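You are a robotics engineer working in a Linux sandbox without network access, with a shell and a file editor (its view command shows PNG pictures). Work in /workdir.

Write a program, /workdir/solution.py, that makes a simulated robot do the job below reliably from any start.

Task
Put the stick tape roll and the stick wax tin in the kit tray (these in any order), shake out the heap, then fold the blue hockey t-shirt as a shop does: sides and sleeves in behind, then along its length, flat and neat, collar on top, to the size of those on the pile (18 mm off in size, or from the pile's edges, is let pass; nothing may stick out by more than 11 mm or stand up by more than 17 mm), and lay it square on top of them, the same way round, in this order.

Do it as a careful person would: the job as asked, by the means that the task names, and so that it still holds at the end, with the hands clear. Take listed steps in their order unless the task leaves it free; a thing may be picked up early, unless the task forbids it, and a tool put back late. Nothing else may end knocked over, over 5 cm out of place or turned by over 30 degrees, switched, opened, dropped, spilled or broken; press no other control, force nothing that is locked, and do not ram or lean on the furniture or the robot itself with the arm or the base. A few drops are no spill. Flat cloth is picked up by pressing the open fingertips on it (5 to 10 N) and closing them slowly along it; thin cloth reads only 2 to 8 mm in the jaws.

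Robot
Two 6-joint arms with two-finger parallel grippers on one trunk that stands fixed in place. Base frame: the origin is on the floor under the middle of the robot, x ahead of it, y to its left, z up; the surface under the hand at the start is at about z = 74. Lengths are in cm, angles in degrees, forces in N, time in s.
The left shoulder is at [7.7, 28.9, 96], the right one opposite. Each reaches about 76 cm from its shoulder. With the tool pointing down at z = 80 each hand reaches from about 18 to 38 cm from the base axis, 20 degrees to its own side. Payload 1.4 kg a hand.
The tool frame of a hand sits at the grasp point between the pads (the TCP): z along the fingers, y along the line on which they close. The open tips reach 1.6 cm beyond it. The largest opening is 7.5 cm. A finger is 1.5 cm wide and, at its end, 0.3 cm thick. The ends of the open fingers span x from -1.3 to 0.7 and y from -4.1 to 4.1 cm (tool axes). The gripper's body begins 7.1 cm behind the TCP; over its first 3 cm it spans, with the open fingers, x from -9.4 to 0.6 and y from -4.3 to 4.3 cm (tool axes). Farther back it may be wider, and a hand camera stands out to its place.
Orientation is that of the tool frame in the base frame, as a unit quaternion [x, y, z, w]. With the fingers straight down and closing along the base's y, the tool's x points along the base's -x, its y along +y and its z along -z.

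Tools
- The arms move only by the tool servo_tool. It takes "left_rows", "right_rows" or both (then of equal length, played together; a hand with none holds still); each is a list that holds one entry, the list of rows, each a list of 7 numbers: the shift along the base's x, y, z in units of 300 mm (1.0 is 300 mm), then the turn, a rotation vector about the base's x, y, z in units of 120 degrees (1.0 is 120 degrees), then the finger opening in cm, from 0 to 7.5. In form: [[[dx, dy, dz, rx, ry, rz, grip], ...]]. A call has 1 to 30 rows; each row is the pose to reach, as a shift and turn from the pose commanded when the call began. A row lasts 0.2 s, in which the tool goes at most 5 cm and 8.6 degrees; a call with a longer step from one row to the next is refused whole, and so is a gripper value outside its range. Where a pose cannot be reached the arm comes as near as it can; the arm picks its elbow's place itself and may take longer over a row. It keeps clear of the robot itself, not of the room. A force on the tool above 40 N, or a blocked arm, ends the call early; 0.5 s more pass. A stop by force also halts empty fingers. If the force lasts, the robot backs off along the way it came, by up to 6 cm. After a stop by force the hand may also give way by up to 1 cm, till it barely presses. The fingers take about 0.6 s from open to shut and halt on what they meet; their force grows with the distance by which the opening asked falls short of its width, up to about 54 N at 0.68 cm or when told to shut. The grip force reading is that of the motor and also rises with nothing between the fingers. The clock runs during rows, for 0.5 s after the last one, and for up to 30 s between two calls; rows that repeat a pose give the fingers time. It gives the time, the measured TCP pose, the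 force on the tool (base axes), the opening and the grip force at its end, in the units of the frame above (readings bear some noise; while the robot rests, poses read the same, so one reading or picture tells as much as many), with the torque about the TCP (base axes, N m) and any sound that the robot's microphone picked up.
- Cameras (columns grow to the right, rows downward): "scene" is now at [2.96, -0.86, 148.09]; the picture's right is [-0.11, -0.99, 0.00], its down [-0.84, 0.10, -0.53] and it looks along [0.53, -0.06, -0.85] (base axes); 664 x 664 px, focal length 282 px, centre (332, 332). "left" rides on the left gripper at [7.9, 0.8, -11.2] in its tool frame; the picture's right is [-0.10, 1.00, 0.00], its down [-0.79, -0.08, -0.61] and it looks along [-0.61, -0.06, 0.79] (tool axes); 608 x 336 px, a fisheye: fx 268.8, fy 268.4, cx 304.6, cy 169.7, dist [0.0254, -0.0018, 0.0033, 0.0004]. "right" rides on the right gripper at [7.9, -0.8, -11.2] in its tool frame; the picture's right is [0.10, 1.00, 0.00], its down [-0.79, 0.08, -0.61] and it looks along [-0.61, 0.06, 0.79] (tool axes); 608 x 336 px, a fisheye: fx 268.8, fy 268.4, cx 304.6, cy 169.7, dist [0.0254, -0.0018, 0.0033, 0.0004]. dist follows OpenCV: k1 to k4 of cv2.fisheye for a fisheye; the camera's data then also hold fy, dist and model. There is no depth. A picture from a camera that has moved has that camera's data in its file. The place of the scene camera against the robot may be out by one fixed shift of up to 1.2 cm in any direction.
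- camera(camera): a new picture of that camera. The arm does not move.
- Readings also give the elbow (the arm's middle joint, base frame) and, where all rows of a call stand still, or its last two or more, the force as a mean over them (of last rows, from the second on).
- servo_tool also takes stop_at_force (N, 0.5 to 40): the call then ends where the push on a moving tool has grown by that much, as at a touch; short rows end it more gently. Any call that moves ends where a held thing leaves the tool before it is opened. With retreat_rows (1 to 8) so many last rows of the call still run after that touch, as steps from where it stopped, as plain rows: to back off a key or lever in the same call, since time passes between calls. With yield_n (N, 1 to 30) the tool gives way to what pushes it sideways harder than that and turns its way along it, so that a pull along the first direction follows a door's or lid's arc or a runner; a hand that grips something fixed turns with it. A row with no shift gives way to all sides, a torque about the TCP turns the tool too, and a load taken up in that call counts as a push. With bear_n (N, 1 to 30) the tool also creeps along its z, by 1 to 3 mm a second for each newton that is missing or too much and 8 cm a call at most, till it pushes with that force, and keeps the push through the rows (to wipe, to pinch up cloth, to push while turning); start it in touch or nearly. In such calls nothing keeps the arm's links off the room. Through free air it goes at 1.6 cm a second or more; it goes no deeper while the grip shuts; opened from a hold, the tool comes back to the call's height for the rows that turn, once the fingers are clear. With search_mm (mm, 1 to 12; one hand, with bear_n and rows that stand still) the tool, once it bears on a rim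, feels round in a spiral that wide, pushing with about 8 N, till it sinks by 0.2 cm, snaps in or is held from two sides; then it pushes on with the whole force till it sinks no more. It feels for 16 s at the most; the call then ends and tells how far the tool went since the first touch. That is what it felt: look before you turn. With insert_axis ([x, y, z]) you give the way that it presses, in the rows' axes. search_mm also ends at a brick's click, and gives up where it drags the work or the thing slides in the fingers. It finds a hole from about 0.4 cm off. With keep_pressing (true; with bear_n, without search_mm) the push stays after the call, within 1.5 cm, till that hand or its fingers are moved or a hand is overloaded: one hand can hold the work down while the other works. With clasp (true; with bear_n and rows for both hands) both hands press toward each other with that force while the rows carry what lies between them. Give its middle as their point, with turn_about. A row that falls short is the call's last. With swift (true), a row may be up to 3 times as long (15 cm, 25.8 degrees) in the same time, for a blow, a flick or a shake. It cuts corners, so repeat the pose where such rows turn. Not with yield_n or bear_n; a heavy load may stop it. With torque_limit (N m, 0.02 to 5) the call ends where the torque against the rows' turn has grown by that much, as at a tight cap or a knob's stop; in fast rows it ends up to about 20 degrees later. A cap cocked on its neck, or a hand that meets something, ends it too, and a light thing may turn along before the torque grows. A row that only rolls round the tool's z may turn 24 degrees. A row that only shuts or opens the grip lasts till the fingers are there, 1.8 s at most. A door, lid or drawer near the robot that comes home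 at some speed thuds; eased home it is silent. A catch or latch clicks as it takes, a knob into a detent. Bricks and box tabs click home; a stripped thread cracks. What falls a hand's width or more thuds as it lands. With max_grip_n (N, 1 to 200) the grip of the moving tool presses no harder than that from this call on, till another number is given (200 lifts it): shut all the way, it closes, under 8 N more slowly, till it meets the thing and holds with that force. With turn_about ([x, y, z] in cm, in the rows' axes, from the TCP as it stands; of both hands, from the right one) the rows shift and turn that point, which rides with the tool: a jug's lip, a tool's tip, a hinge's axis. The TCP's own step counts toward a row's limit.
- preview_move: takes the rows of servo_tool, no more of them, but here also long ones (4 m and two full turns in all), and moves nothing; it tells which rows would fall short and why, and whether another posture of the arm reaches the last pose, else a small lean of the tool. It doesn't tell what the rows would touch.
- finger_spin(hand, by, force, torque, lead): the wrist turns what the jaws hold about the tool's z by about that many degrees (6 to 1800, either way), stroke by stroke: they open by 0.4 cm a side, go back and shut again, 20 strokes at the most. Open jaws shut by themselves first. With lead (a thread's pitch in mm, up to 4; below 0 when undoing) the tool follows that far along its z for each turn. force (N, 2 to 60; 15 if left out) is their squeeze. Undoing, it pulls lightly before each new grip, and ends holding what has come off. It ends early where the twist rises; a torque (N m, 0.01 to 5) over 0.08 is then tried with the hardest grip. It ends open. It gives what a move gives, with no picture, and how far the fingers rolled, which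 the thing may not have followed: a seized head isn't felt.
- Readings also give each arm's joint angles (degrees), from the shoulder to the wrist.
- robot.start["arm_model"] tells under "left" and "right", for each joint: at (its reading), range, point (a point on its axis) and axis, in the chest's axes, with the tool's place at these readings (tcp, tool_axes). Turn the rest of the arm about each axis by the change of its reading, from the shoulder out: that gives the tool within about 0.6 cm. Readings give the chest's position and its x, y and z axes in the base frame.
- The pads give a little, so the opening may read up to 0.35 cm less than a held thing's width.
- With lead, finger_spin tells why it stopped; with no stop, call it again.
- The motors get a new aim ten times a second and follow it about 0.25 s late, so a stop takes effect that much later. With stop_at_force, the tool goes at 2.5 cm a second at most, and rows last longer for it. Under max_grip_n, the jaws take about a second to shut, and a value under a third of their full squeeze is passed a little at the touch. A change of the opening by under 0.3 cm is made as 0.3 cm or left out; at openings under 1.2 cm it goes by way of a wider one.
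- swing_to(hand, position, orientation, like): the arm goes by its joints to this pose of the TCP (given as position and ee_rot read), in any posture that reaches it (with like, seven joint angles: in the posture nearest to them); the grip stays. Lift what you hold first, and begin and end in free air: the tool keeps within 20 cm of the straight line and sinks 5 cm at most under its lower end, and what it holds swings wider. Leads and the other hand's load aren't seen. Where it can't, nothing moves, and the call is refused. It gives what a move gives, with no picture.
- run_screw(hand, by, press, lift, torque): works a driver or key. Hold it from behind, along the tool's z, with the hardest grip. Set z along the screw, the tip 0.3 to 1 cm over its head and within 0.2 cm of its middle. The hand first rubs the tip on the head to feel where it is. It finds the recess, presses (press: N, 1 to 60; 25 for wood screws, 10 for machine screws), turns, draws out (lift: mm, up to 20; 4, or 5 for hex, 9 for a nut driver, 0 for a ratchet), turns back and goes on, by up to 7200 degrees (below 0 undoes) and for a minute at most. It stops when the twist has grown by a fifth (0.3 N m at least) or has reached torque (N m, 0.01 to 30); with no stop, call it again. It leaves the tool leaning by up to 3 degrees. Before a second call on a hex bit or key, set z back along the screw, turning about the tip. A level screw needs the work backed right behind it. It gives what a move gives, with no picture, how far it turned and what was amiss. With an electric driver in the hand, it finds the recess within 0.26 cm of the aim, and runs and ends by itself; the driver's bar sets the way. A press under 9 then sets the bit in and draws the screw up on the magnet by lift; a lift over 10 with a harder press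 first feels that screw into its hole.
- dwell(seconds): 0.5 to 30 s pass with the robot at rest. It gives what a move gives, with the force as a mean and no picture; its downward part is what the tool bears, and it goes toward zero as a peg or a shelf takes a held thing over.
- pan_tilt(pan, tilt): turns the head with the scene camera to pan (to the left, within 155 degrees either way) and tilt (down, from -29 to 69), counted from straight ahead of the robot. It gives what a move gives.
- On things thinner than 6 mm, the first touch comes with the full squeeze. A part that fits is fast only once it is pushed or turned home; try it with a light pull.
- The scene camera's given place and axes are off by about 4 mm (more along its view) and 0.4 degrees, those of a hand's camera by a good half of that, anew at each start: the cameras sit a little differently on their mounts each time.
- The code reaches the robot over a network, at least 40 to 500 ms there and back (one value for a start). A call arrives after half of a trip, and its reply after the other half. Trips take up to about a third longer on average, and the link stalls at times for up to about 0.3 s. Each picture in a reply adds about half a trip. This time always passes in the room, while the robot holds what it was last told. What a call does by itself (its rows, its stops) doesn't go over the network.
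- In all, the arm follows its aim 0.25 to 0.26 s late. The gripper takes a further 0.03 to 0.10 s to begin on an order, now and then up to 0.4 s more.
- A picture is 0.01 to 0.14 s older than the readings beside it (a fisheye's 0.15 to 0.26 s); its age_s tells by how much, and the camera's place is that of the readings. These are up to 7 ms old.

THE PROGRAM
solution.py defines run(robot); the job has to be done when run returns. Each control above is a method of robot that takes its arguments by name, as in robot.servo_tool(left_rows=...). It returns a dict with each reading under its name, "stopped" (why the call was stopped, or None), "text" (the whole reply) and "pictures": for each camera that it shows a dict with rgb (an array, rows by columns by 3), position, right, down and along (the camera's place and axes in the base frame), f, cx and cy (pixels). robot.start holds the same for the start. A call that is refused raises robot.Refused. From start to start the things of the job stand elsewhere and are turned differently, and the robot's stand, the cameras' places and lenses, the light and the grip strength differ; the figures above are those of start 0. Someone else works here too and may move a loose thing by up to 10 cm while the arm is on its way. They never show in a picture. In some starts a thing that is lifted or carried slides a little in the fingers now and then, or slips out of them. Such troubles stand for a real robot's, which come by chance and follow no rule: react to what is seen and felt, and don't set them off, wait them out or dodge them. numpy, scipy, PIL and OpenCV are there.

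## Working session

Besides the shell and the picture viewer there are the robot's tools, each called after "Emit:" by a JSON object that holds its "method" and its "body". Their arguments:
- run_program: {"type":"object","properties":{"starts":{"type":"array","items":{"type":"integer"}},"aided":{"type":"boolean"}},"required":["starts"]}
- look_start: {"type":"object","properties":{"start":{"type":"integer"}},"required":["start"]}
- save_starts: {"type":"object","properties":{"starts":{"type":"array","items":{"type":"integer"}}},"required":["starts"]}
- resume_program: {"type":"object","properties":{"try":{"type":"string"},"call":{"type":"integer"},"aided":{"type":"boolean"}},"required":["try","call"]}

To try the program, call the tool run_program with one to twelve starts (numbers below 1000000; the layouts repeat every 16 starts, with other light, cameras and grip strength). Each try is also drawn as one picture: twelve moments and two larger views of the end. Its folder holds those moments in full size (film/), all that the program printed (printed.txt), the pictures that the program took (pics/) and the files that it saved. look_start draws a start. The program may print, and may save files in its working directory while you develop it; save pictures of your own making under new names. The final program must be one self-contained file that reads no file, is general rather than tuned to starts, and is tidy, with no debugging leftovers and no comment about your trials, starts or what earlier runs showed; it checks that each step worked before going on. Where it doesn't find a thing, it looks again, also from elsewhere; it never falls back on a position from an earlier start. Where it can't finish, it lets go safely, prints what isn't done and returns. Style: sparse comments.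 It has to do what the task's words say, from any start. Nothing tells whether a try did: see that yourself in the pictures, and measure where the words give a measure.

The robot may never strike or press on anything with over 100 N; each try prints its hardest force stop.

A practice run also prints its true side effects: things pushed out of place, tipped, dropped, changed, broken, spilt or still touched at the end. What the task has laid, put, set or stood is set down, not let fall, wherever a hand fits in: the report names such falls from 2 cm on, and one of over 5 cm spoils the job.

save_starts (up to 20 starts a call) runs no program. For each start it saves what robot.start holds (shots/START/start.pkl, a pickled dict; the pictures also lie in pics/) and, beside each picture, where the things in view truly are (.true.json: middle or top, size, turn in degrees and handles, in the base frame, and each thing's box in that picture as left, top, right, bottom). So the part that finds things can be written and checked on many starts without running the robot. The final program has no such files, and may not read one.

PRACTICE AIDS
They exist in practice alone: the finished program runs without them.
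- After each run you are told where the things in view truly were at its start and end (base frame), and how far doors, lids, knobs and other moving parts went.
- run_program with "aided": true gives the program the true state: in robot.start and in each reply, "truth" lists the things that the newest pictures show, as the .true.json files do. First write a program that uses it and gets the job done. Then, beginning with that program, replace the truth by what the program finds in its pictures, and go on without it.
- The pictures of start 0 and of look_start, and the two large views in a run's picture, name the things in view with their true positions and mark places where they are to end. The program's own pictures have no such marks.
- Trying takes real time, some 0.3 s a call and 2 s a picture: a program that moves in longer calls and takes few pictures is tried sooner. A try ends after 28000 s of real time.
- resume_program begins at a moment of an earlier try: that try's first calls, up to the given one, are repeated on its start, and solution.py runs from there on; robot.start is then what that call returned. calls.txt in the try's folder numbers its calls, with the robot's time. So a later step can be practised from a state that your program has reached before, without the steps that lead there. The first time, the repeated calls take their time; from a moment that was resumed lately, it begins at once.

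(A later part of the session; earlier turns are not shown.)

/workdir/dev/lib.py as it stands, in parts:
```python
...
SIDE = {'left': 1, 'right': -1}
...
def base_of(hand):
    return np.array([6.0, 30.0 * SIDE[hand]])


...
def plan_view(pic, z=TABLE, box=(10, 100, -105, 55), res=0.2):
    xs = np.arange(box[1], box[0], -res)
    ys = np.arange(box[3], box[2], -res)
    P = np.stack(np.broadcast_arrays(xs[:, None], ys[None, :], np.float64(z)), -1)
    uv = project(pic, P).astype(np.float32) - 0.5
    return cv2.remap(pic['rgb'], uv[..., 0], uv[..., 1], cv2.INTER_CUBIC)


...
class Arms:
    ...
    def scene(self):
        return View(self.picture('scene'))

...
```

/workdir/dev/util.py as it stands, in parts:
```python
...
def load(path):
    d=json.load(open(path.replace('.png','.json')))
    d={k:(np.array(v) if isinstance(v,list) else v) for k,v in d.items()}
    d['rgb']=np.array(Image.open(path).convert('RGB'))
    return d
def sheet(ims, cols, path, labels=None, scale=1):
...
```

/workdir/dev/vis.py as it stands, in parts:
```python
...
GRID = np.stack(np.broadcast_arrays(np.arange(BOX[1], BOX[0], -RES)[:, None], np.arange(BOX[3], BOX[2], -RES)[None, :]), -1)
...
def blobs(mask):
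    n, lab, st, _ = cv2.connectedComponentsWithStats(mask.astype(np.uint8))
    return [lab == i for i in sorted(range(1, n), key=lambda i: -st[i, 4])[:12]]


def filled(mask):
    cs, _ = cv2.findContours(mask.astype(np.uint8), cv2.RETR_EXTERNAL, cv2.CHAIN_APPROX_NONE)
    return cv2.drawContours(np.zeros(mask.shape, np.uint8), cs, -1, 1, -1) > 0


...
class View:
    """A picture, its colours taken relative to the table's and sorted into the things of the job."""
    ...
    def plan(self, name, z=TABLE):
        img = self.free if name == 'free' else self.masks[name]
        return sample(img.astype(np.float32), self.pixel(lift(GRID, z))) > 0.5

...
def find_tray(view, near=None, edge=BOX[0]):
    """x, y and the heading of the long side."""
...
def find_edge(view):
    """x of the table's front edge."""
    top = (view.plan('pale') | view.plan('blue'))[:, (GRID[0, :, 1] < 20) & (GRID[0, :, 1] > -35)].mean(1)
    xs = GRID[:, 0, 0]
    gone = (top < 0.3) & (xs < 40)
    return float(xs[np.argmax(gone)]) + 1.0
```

```bash
cd /workdir; cat dev/e5.py; cat dev/mock.py; cat dev/show.py; cat dev/util.py dev/all.py
```

```text
import os
START = int(os.getcwd().split('start')[-1].split('_')[0])
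NAMES = ['hemR', 'hemL', 'slvL', 'slvR', 'neck']


def held(A, tag=''):
    sh = shirt_truth(A)
    pts = np.array(sh['own_corners'] + [sh['neck']])
    for h in SIDE:
        if A.grip[h] == 0:
            log('  held', tag, h, 'w', A.width(h), dict(zip(NAMES, np.linalg.norm(pts - A.pos(h), axis=1).round(0).tolist())))
    log('  pts', pts.round(0).tolist(), 'open', sh['lies_open'], 'top', sh['top_z'])


def tips_path(hand, pts, Rs, grip=0.0):
    rows = []
    for p, R in zip(pts, Rs):
        R = leaned(hand, p - 1.6 * R[:, 2], R, 5)
        rows.append((p - 1.6 * R[:, 2], R, grip))
    return rows


def tip_of(A, h):
    return A.cmd[h][0] + 1.6 * A.cmd[h][1][:, 2]


def glide(A, h, p, R, n=None, start=None, step=4.0):
    """fingertips straight to p; the tool turns to R and leans where it must"""
    p0, R0, g = start or A.now(h)
    t0 = p0 + 1.6 * R0[:, 2]
    R1 = leaned(h, p - 1.6 * R[:, 2], R, 6)
    n = n or steps_needed((t0, R0), (p, R1), step, 7.5)
    ts = np.arange(1, n + 1) / n
    return tips_path(h, [t0 + (p - t0) * t for t in ts], [blend((p0, R0, 0), (p0, R1, 0), t)[1] for t in ts], g)


def heap(A):
    E = A.edge
    V = A.scene()
    m = blobs(V.plan('blue', TABLE + 2))[0]
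    pts = GRID[m]
    h = 'right'
    if START // 16 % 2 == 0:
        c = pts.mean(0)
        p = pts[np.argmax(np.linalg.norm(pts - c, axis=1) - 2 * np.maximum(np.linalg.norm(pts - base_of(h), axis=1) - 50, 0))]
        d = unit(p - c)
        p = p - 2.5 * d
        pp = pinch_pose(h, p, heading(d))
        pinch(A, {h: (p, tool(pp[1], pp[2]))}, opening=5, z=TABLE + 1, look=False)
    else:
        p = pts.mean(0)
        pinch(A, {h: (p, tool(heading(p - base_of(h))))}, opening=5, z=TABLE + 2, look=False)
    for it in range(4):
        s = SIDE[h]
        o = 'left' if h == 'right' else 'right'
        top = np.array([E + 10, -s * 4.0 - 3, 135])
        t = tip_of(A, h)
        R = tool(heading(top[:2] - base_of(h)))
        rows = glide(A, h, xyz(0.5 * (t + top), 108), R)
        rows += glide(A, h, top, R, start=rows[-1])
        A.play({h: rows, o: A.travel_rows(o, *A.park_pose(o))})
        p, R1 = A.cmd[h]
        A.play({h: [(p + [0, 0, -9 * k], R1, 0) for k in (1, 1, 0, 0, 1, 1, 0, 0, 0, 0, 0, 0)]}, swift=True)
        A.scene(); held(A, 'hang')
        end = np.array([E + 8, s * 44.0 - 6 if s > 0 else -36, 84 if s > 0 else 90])
        A.play({h: glide(A, h, end, tool(heading(end[:2] - base_of(h))))})
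        V = A.scene(); held(A, 'streak')
        m = blobs(V.plan('blue', TABLE + 0.5))[0]
        pts = GRID[m]
        pts = pts[(pts[:, 0] > E) & (s * (pts[:, 1] - end[1]) < -8)]
        tail = pts[np.argmax(np.linalg.norm(pts - end[:2], axis=1))]
        d = unit(tail - pts[np.linalg.norm(pts - tail, axis=1) < 6].mean(0))
        p = tail - 2.2 * d
        L = np.hypot(np.linalg.norm(p - end[:2]), end[2] - TABLE)
        pp = pinch_pose(o, p, heading(-d))
        log('tail', tail, d, pp, 'L', L)
        pinch(A, {o: (p, tool(pp[1], pp[2]))}, opening=5)
        if it < 3:
            A.play({h: [(*A.cmd[h], 5.0)]})
            h = o
    rows = {}
    for h in SIDE:
        p = np.array([E + 16, -8 + SIDE[h] * (L - 2) / 2, 118])
        rows[h] = glide(A, h, p, tool(-20 * SIDE[h], 50), n=16)
    A.play(rows)
    A.scene(); held(A, 'both')
    A.play({h: [(A.cmd[h][0] + [0, 0, -9 * k], A.cmd[h][1], 0) for k in (1, 1, 0, 0, 1, 1, 0, 0, 0, 0, 0, 0)] for h in SIDE}, swift=True)
    for h in SIDE: state(A, h, 'both')
    A.scene(); held(A, 'both')
    rows = {}
    for h in SIDE:
        y = -8 + SIDE[h] * (L - 2) / 2
        rows[h] = glide(A, h, np.array([E + 22, y, 110]), tool(0, 50), n=4)
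        rows[h] += glide(A, h, np.array([E - 2, y, 78]), tool(0, 10), n=12, start=rows[h][-1])
    A.play(rows)
    A.scene(); held(A, 'laid')


def flat(A):
    var = START // 16
    A.scene()
    sh = shirt_truth(A)
    oc = np.array(sh['own_corners'])[:, :2]
    hem = (oc[0] + oc[1]) / 2
    u = unit(np.array(sh['neck'][:2]) - hem); v = np.array([-u[1], u[0]])
    P = lambda a, b: hem + u * a + v * b
    yaw = heading(u)
    cuff = (31.5, 22.0)
    for s in (-1, 1):
        h = 'right'
        p = P(cuff[0], s * cuff[1])
        pp = pinch_pose(h, p, yaw + s * 20)
        R1 = None
        if pp is None or pp[2] > 34:
            h = 'left'
            A.park('right')
            pp = pinch_pose(h, p, yaw, slack=45)
            R1 = tool(yaw, 25, -25)
        log('sleeve', s, h, p, pp)
        pinch(A, {h: (p, tool(pp[1], pp[2]))})
        q = P(cuff[0], s * (21.0 - cuff[1]))
        A.play({h: fold_rows(A, h, q, 0.7 * (cuff[1] - 10), tool(2 * yaw - pp[1], 10) if R1 is None else R1)})
        state(A, h, 'end')
        release(A, [h])
    A.park()
    A.scene(); held(A)
    oc = np.array(shirt_truth(A)['own_corners'])[:, :2]
    f, pitch = [(90, 25), (45, 20)][var % 2]
    spec = {}
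    for h, s in SIDE.items():
        b = np.clip(s * (oc[(s + 1) // 2] - hem) @ v + 2.5, 7, 12)
        spec[h] = (P(1.2, s * b), tool(yaw - s * f, pitch))
    pinch(A, spec, opening=4)
    back = max(P(24.5, 0)[0] - A.edge - 2, 0)
    log('back', back)
    A.play({h: glide(A, h, xyz(P(1.2 - back, s * 7), TABLE + 2), A.cmd[h][1], n=8) for h, s in SIDE.items()})
    A.scene(); held(A, 'pulled')
    rows = {h: fold_rows(A, h, P(47.0 - back, s * 7), 17, A.cmd[h][1], n=18, zq=TABLE + 1.5) for h, s in SIDE.items()}
    A.play(rows)
    for h in SIDE: state(A, h, 'folded')
    release(A, list(SIDE))
    A.park()
    V = A.scene(); held(A, 'packet')
    pile = [t for t in A.truth if 'red' in t['name']]
    m = blobs(V.plan('red', TABLE + 4))[0]
    pc = GRID[filled(m)].mean(0)
    psi = {2: 17, 4: 17, 11: 0, 12: 24, 9: 2, 7: -18, 1: 27, 15: 12, 3: 5}[START % 16]
    log('pile', pc, pile)
    pts = GRID[blobs(V.plan('blue', TABLE + 1))[0]]
    a, b = (pts - hem) @ u, (pts - hem) @ v
    bc = np.median(b); a0 = a[np.abs(b - bc) < 3].min()
    h = 'right'
    p = P(a0 + 1.0, bc)
    pinch(A, {h: (p, tool(yaw + 90, 10))}, opening=5, z=TABLE + 0.5)
    R = A.cmd[h][1]
    rows = glide(A, h, xyz(p + 12 * u, TABLE + 22), R)
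    rows += glide(A, h, xyz(p + 14 * u, TABLE + 32), R, start=rows[-1])
    A.play({h: rows})
    A.scene(); A.picture('right'); held(A, 'up')
    pu, pv = dirv(psi), dirv(psi + 90)
    mid = xyz(base_of(h) + 33 * dirv(-10), TABLE + 32)
    rows = glide(A, h, mid, tool(0, 10))
    mid = xyz(base_of(h) + 36 * dirv(-35), TABLE + 32)
    Rp = lambda lean: rot(xyz(pv, 0), -lean) @ tool(psi - 90, 10)
    rows += glide(A, h, mid, Rp(10), start=rows[-1])
    rows += glide(A, h, xyz(pc + 14 * pu, TABLE + 31), Rp(65), start=rows[-1])
    A.play({h: rows})
    A.scene(); held(A, 'over')
    rows = glide(A, h, xyz(pc + 2 * pu, TABLE + 17), Rp(50), step=2.5)
    rows += glide(A, h, xyz(pc - 10.5 * pu, TABLE + 6), Rp(35), start=rows[-1], step=2.5)
    A.play({h: rows})
    state(A, h, 'laid')
    release(A, [h], 3.5, xyz(-3 * pu, 0))
    A.close_up(h)
    A.park()
    A.scene(); held(A, 'end')


def run(robot):
    A = Arms(robot)
    A.park()
    A.last = robot.pan_tilt(pan=-18, tilt=55)
    A.edge = find_edge(A.scene())
    log('stowed', stow_both(A))
    state(A, 'left', 'things')
    A.scene()
    (flat if shirt_truth(A)['lies_open'] > 0.9 else heap)(A)
"""Kinematic dry run: no physics, replays saved pictures; catches crashes and unreachable rows."""
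import sys,os,pickle,json,glob,runpy,numpy as np
sys.path.insert(0,'/workdir/dev')
from util import load
import lib
from scipy.spatial.transform import Rotation as Rot
class Refused(Exception): pass
class Mock:
    Refused=Refused
    def __init__(s,i):
        s.i=i; s.start=pickle.load(open(f'/workdir/shots/{i%16}/start.pkl','rb')); s.t=0
        s.truth=json.load(open(f'/workdir/shots/{i%16}/pics/000_scene.true.json'))['things']
        s.st={h:[np.array(s.start[h+'_position']),Rot.from_quat(s.start[h+'_ee_rot']).as_matrix(),7.5] for h in lib.SIDE}
        s.scene=load(sorted(glob.glob(f'/workdir/runs/00[45]_start{i%16}/pics/*scene.png'))[-1])
    def rep(s):
        r={'stopped':None,'clock':s.t,'pictures':{},'truth':s.truth,'text':''}
        for h,(p,R,g) in s.st.items():
            r[h+'_position']=p.round(2).tolist(); r[h+'_ee_rot']=Rot.from_matrix(R).as_quat().tolist(); r[h+'_width']=max(g,0.3); r[h+'_ft_force']=[0,0,0]; r[h+'_grasp_force']=50 if g==0 else 0
        return r
    def servo_tool(s,**k):
        n=0
        for h in lib.SIDE:
            if h+'_rows' not in k: continue
            p0,R0,_=s.st[h]; rows=k[h+'_rows'][0]; n=len(rows); assert 1<=n<=30
            prev=(p0,R0); qp=lib.ik(h,p0,R0)[0]; m=3 if k.get('swift') else 1
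            for j,r in enumerate(rows):
                p=p0+np.array(r[:3])*30; R=Rot.from_rotvec(np.radians(np.array(r[3:6])*120)).as_matrix()@R0
                assert np.linalg.norm(p-prev[0])<=5*m and np.degrees(Rot.from_matrix(R@prev[1].T).magnitude())<=8.6*m
                q=lib.ik(h,p,R)[0]
                if lib.margin(h,p,R)<0 or q[2]>150 or np.abs(q-qp).max()>35*m: print(f'  t={s.t:.0f} {h} row {j}/{n} margin {lib.margin(h,p,R):.1f} p',p.round(1),'q',q.round(), 'dq',np.abs(q-qp).max().round())
                prev=(p,R); qp=q
            s.st[h]=[p,R,r[6]]
        s.t+=0.2*n+0.7
        return s.rep()
    def dwell(s,seconds): s.t+=seconds; return s.rep()
    def pan_tilt(s,**k): return s.rep()
    def camera(s,camera):
        r=s.rep(); r['pictures']={camera:s.scene}; return r
if __name__=='__main__':
    for i in map(int,sys.argv[1:]):
        d=f'/tmp/mock/x_start{i}'; os.makedirs(d,exist_ok=True); os.chdir(d)
        if os.path.exists('log.txt'): os.remove('log.txt')
        print('start',i); g=runpy.run_path('/workdir/solution.py')
        G=g['run'].__globals__
        if os.environ.get('NOTHINGS'): G['stow_both']=lambda A:True
        G['Arms'].close_up=lambda A,h: A.scene()
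        m=Mock(i); g['run'](m); print('  time',round(m.t))
import sys
from lib import *
from util import *
import os
cols=int(sys.argv[1]); ims=[];labs=[]
box=eval(os.environ.get('BOX','(15,85,-65,15)')); res=float(os.environ.get('RES',0.25)); skip=int(os.environ.get('SKIP',1)); only=os.environ.get('ONLY','')
w=int((box[3]-box[2])/res)
for d in sys.argv[2:]:
    fs=[f for f in sorted(glob.glob(d+'/pics/*.png')) if '/000_' not in f and only in f.split('/')[-1]][skip:] if os.path.isdir(d) else [d]
    if 'PICK' in os.environ: fs=[fs[i] for i in eval(os.environ['PICK']) if -len(fs)<=i<len(fs)]
    for f in fs:
        p=load(f)
        if 'scene' in f and 'RAW' in os.environ:
            x0,y0,x1,y1=eval(os.environ['RAW']); im=cv2.resize(p['rgb'][y0:y1,x0:x1],(w,w*(y1-y0)//(x1-x0)),interpolation=cv2.INTER_CUBIC)
        else:
            im=plan_view(p,z=float(os.environ.get('Z',74.3)),box=box,res=res) if 'scene' in f else cv2.resize(p['rgb'],(w,w*336//608),interpolation=cv2.INTER_AREA)
        ims.append(im); labs.append(f.split('start')[-1].split('/')[0]+' '+f.split('/')[-1][:-4])
    while os.path.isdir(d) and len(ims)%cols and 'FLOW' not in os.environ: ims.append(np.zeros((2,2,3),np.uint8)); labs.append('')
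sheet(ims,cols,'/workdir/v/a.png',labs)
import json, glob, sys, numpy as np, cv2
from PIL import Image
def load(path):
    d=json.load(open(path.replace('.png','.json')))
    d={k:(np.array(v) if isinstance(v,list) else v) for k,v in d.items()}
    d['rgb']=np.array(Image.open(path).convert('RGB'))
    return d
def sheet(ims, cols, path, labels=None, scale=1):
    h=max(i.shape[0] for i in ims); w=max(i.shape[1] for i in ims)
    rows=(len(ims)+cols-1)//cols
    W=np.zeros((rows*h,cols*w,3),np.uint8)
    for k,i in enumerate(ims):
        i=np.ascontiguousarray(i).copy()
        if i.ndim==2: i=np.dstack([i]*3)
        if labels: cv2.putText(i,str(labels[k]),(4,16),0,0.55,(255,0,255),2)
        W[k//cols*h:k//cols*h+i.shape[0],k%cols*w:k%cols*w+i.shape[1]]=i
    if scale!=1: W=cv2.resize(W,None,fx=scale,fy=scale,interpolation=cv2.INTER_AREA if scale<1 else cv2.INTER_CUBIC)
    Image.fromarray(W).save(path)
import os,sys
sys.path.insert(0,'/workdir/dev')
from util import *
__name__='lib'
for _f in os.environ.get('MODS','lib vis').split():
    exec(compile(open(f'/workdir/dev/{_f}.py').read(),_f+'.py','exec'))
def hand_pose(pic,side):
    """tool pose from the camera's"""
    s=1 if side=='left' else -1
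    C=np.array([[-0.10*s,1,0],[-0.79,-0.08*s,-0.61],[-0.61,-0.06*s,0.79]]).T
    U,_,V=np.linalg.svd(C); C=U@V
    R=np.stack([pic['right'],pic['down'],pic['along']],1)@C.T
    return pic['position']-R@np.array([7.9,0.8*s,-11.2]),R
def truth0(i):
    return {t['name']:t for t in json.load(open(f'/workdir/shots/{i%16}/pics/000_scene.true.json'))['things']}
```

View /workdir/start0/pics/000_scene.png

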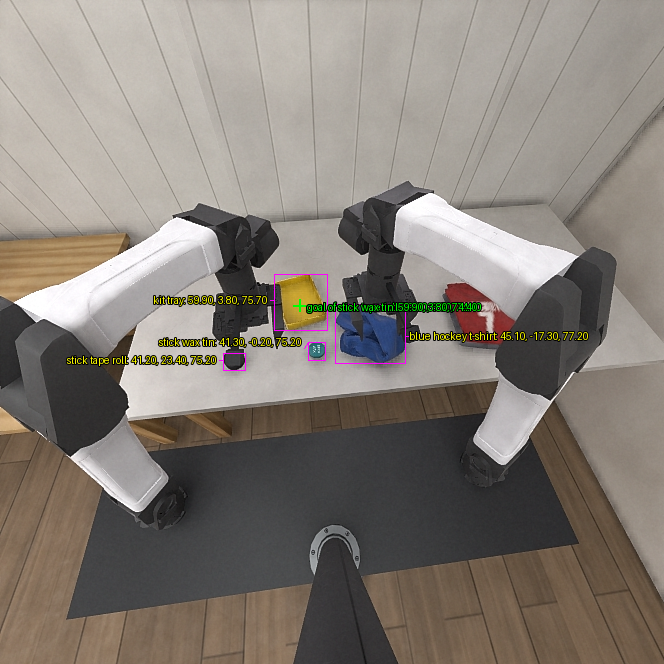

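```bash
cd /workdir; cat shots/2/pics/000_scene.true.json | head -c 2500; echo; ls runs/007_start9 runs/007_start9/pics runs/007_start9/film; cat runs/007_start9/log.txt | head -40; FLOW=1 ONLY=scene python3 dev/show.py 4 runs/007_start9 runs/007_start2
```

```text
{"time_s": 0.0, "things": [{"name": "stick tape roll", "centre": [30.1, 26.8, 75.2], "size": [5.7, 5.7, 2.5], "yaw": -71.0, "tilt": 0, "foot_top_z": [74.0, 76.5], "box": [190, 362, 216, 386]}, {"name": "tray", "top": [46.3, 19.0, 74.4], "size": [12.4, 17.4], "yaw": -109.0}, {"name": "stick wax tin", "centre": [28.3, 17.9, 75.2], "size": [5.0, 5.0, 2.5], "yaw": 87.0, "tilt": 0, "foot_top_z": [74.0, 76.5], "box": [228, 365, 250, 386]}, {"name": "blue hockey t-shirt", "centre": [48.8, -18.3, 74.2], "corners": [[22.8, -36.6, 74.2], [61.5, -45.7, 74.3], [61.4, 9.1, 74.3], [22.8, -0.1, 74.2]], "top_z": 74.7, "own_corners": [[22.8, -36.6, 74.2], [22.8, -0.1, 74.2], [61.4, 9.1, 74.3], [61.5, -45.7, 74.3]], "lies_open": 1.0, "neck": [71.2, -18.3, 74.2], "box": [264, 239, 452, 387]}, {"name": "kit tray", "centre": [46.3, 19.0, 75.7], "size": [13.0, 18.0, 3.5], "yaw": -109.0, "tilt": 0, "foot_top_z": [74.0, 77.5], "box": [198, 282, 264, 348]}]}
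runs/007_start9:
calls.txt
film
film.png
log.txt
pics
printed.txt
solution.py

runs/007_start9/film:
00_0s.png
01_10s.png
02_22s.png
03_22s.png
04_28s.png
05_39s.png
06_45s.png
07_56s.png
08_61s.png
09_66s.png
10_78s.png
11_78s.png

runs/007_start9/pics:
000_left.json
000_left.png
000_right.json
000_right.png
000_scene.json
000_scene.png
003_scene.json
003_scene.png
014_scene.json
014_scene.png
015_scene.json
015_scene.png
026_scene.json
026_scene.png
037_scene.json
037_scene.png
038_scene.json
038_scene.png
049_scene.json
049_scene.png
sleeve -1 [ 55.28 -39.76] (5.070479190224072, -31.912582026126245, 5)
near     t=8.5 real=10 right pos [54.97, -39.22, 77.08] cmd [ 55.16 -39.69  76.39] F [-1.1, -0.2, 0.5] w 3.5 gf 0.0 
bear     t=10.1 real=21 right pos [55.09, -39.29, 75.82] cmd [ 55.09 -39.29  75.82] F [-4.7, 0.7, 4.0] w 3.5 gf 0.4 
closed   t=12.8 real=61 right pos [55.19, -39.31, 75.8] cmd [ 55.19 -39.31  75.8 ] F [1.1, -0.3, 7.1] w 0.32 gf 44.2 
end      t=15.8 real=128 right pos [56.75, -16.71, 77.12] cmd [ 56.63 -16.43  76.98] F [0.5, 0.5, -0.4] w 0.31 gf 43.1 
corner [ 25.7 -22.8] [ 24.6  -33.91]
near     t=26.2 real=182 right pos [26.57, -22.03, 76.93] cmd [ 27.25 -22.1   76.4 ] F [0.5, 0.8, 0.4] w 3.5 gf 0.0 
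bear     t=27.8 real=199 right pos [26.78, -21.96, 76.25] cmd [ 26.78 -21.96  76.25] F [0.2, 0.9, 7.1] w 3.5 gf 0.1 
closed   t=31.3 real=245 right pos [26.69, -22.06, 76.23] cmd [ 26.69 -22.06  76.23] F [-0.1, -1.9, 6.5] w 0.26 gf 40.5 
end      t=33.5 real=266 right pos [27.12, -18.93, 77.47] cmd [ 27.14 -18.8   77.43] F [0.1, -0.9, 1.3] w 0.24 gf 40.4 
sleeve 1 [58.28  4.13] (23.705353360620332, 24.087417973873755, 38)
near     t=45.4 real=302 right pos [56.52, 3.49, 76.55] cmd [57.38  3.73 76.06] F [-1.3, -1.0, 0.1] w 3.54 gf 0.2 
bear     t=47.0 real=311 right pos [57.41, 3.92, 75.62] cmd [57.41  3.92 75.62] F [-3.9, -2.0, 0.4] w 3.54 gf 0.1 
closed   t=51.2 real=353 right pos [59.09, 4.85, 75.04] cmd [59.09  4.85 75.04] F [-4.4, -4.1, 7.0] w 0.0 gf 34.8 
end      t=54.1 real=370 right pos [56.11, -19.74, 75.83] cmd [ 56.44 -19.16  76.55] F [-4.0, -1.0, 3.2] w 0.0 gf 35.4 
corner [27.9  2.8] [27.1   2.51]
near     t=66.0 real=406 right pos [28.72, 1.59, 77.1] cmd [29.34  1.9  76.4 ] F [-0.6, 0.5, 0.7] w 3.5 gf 0.0 
bear     t=67.5 real=417 right pos [28.82, 1.75, 75.93] cmd [28.82  1.75 75.93] F [0.5, -0.6, 5.2] w 3.5 gf 0.1 
closed   t=69.7 real=436 right pos [28.67, 1.51, 75.9] cmd [28.67  1.51 75.9 ] F [-1.7, -2.4, 7.7] w 0.0 gf 37.8 
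end      t=71.9 real=446 right pos [27.33, -12.86, 76.93] cmd [ 27.55 -12.81  77.1 ] F [-0.1, -0.4, 0.5] w 0.0 gf 38.1 
```

View /workdir/v/a.png

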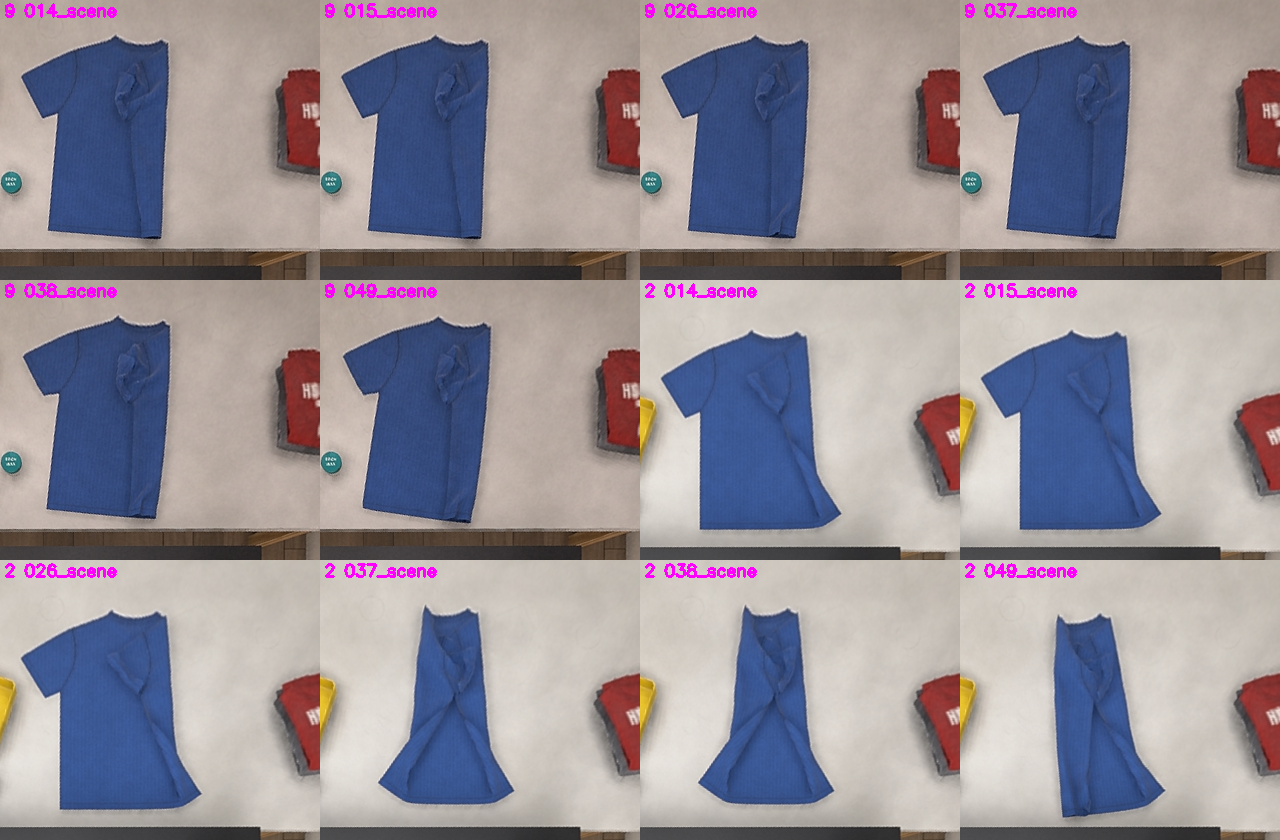

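```bash
cd /workdir; cat > /tmp/lay.py <<'E'
import sys; sys.path.insert(0,'/workdir/dev')
from all import *
ims=[];labs=[]
for i in [0,5,6,8,10,13,14,4]:
    p=load(sorted(glob.glob(f'/workdir/runs/00[45]_start{i}/pics/*scene.png'))[-1])
    V=View(p); E=find_edge(V); tr=find_tray(V,edge=E)
    box=(5,95,-95,55);res=0.3
    im=plan_view(p,z=75,box=box,res=res).copy()
    c=lambda q:(int((box[3]-q[1])/res),int((box[1]-q[0])/res))
    for h in SIDE:
        for r in (22,50,62): cv2.circle(im,c(base_of(h)),int(r/res),(0,200,0) if h=='left' else (255,120,0),1)
    pile=GRID[filled(blobs(V.plan('red',78))[0])]
    print(i,'E',E,'tray',tr.round(1),'pile',pile.mean(0).round(1),'pile xmin,ymax',pile[:,0].min(),pile[:,1].max())
    ims.append(im);labs.append(i)
sheet(ims,3,'/workdir/v/a.png',labs)
E
python3 /tmp/lay.py; grep -h '!' runs/00*/log.txt | cut -c1-260 | head
```

```text
0 E 29.0 tray [61.3  3.1 13. ] pile [ 48.9 -54.1] pile xmin,ymax 37.25 -44.0
5 E 29.25 tray [ 70.3   4.  -29.5] pile [ 56.7 -68.7] pile xmin,ymax 45.25 -58.5
6 E 28.25 tray [64.7 15.  10.5] pile [ 52.8 -62.7] pile xmin,ymax 41.25 -51.5
8 E 28.0 tray [ 62.6  13.6 -39. ] pile [ 60.6 -55.9] pile xmin,ymax 48.25 -44.25
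10 E 23.25 tray [50.  2. -5.] pile [ 42.6 -70.8] pile xmin,ymax 30.0 -58.5
13 E 27.75 tray [66.8 11.3 27. ] pile [ 55.3 -63.3] pile xmin,ymax 43.0 -51.5
14 E 28.25 tray [ 61.6   7.8 -14.5] pile [ 47.3 -73.8] pile xmin,ymax 35.75 -63.5
4 E 23.5 tray [ 53.9  18.  -13.5] pile [ 42.5 -61.5] pile xmin,ymax 30.25 -49.0
   ! None [('right hand out of reach, approached as far as the arm can', "row 6 (row 6: the arm would meet the robot's body; short by 2.0 cm and 0.0 degrees)")]
   ! None [('right hand out of reach, approached as far as the arm can', "row 1 (row 1: the arm would meet the robot's body; short by 2.4 cm and 0.0 degrees)")]
```

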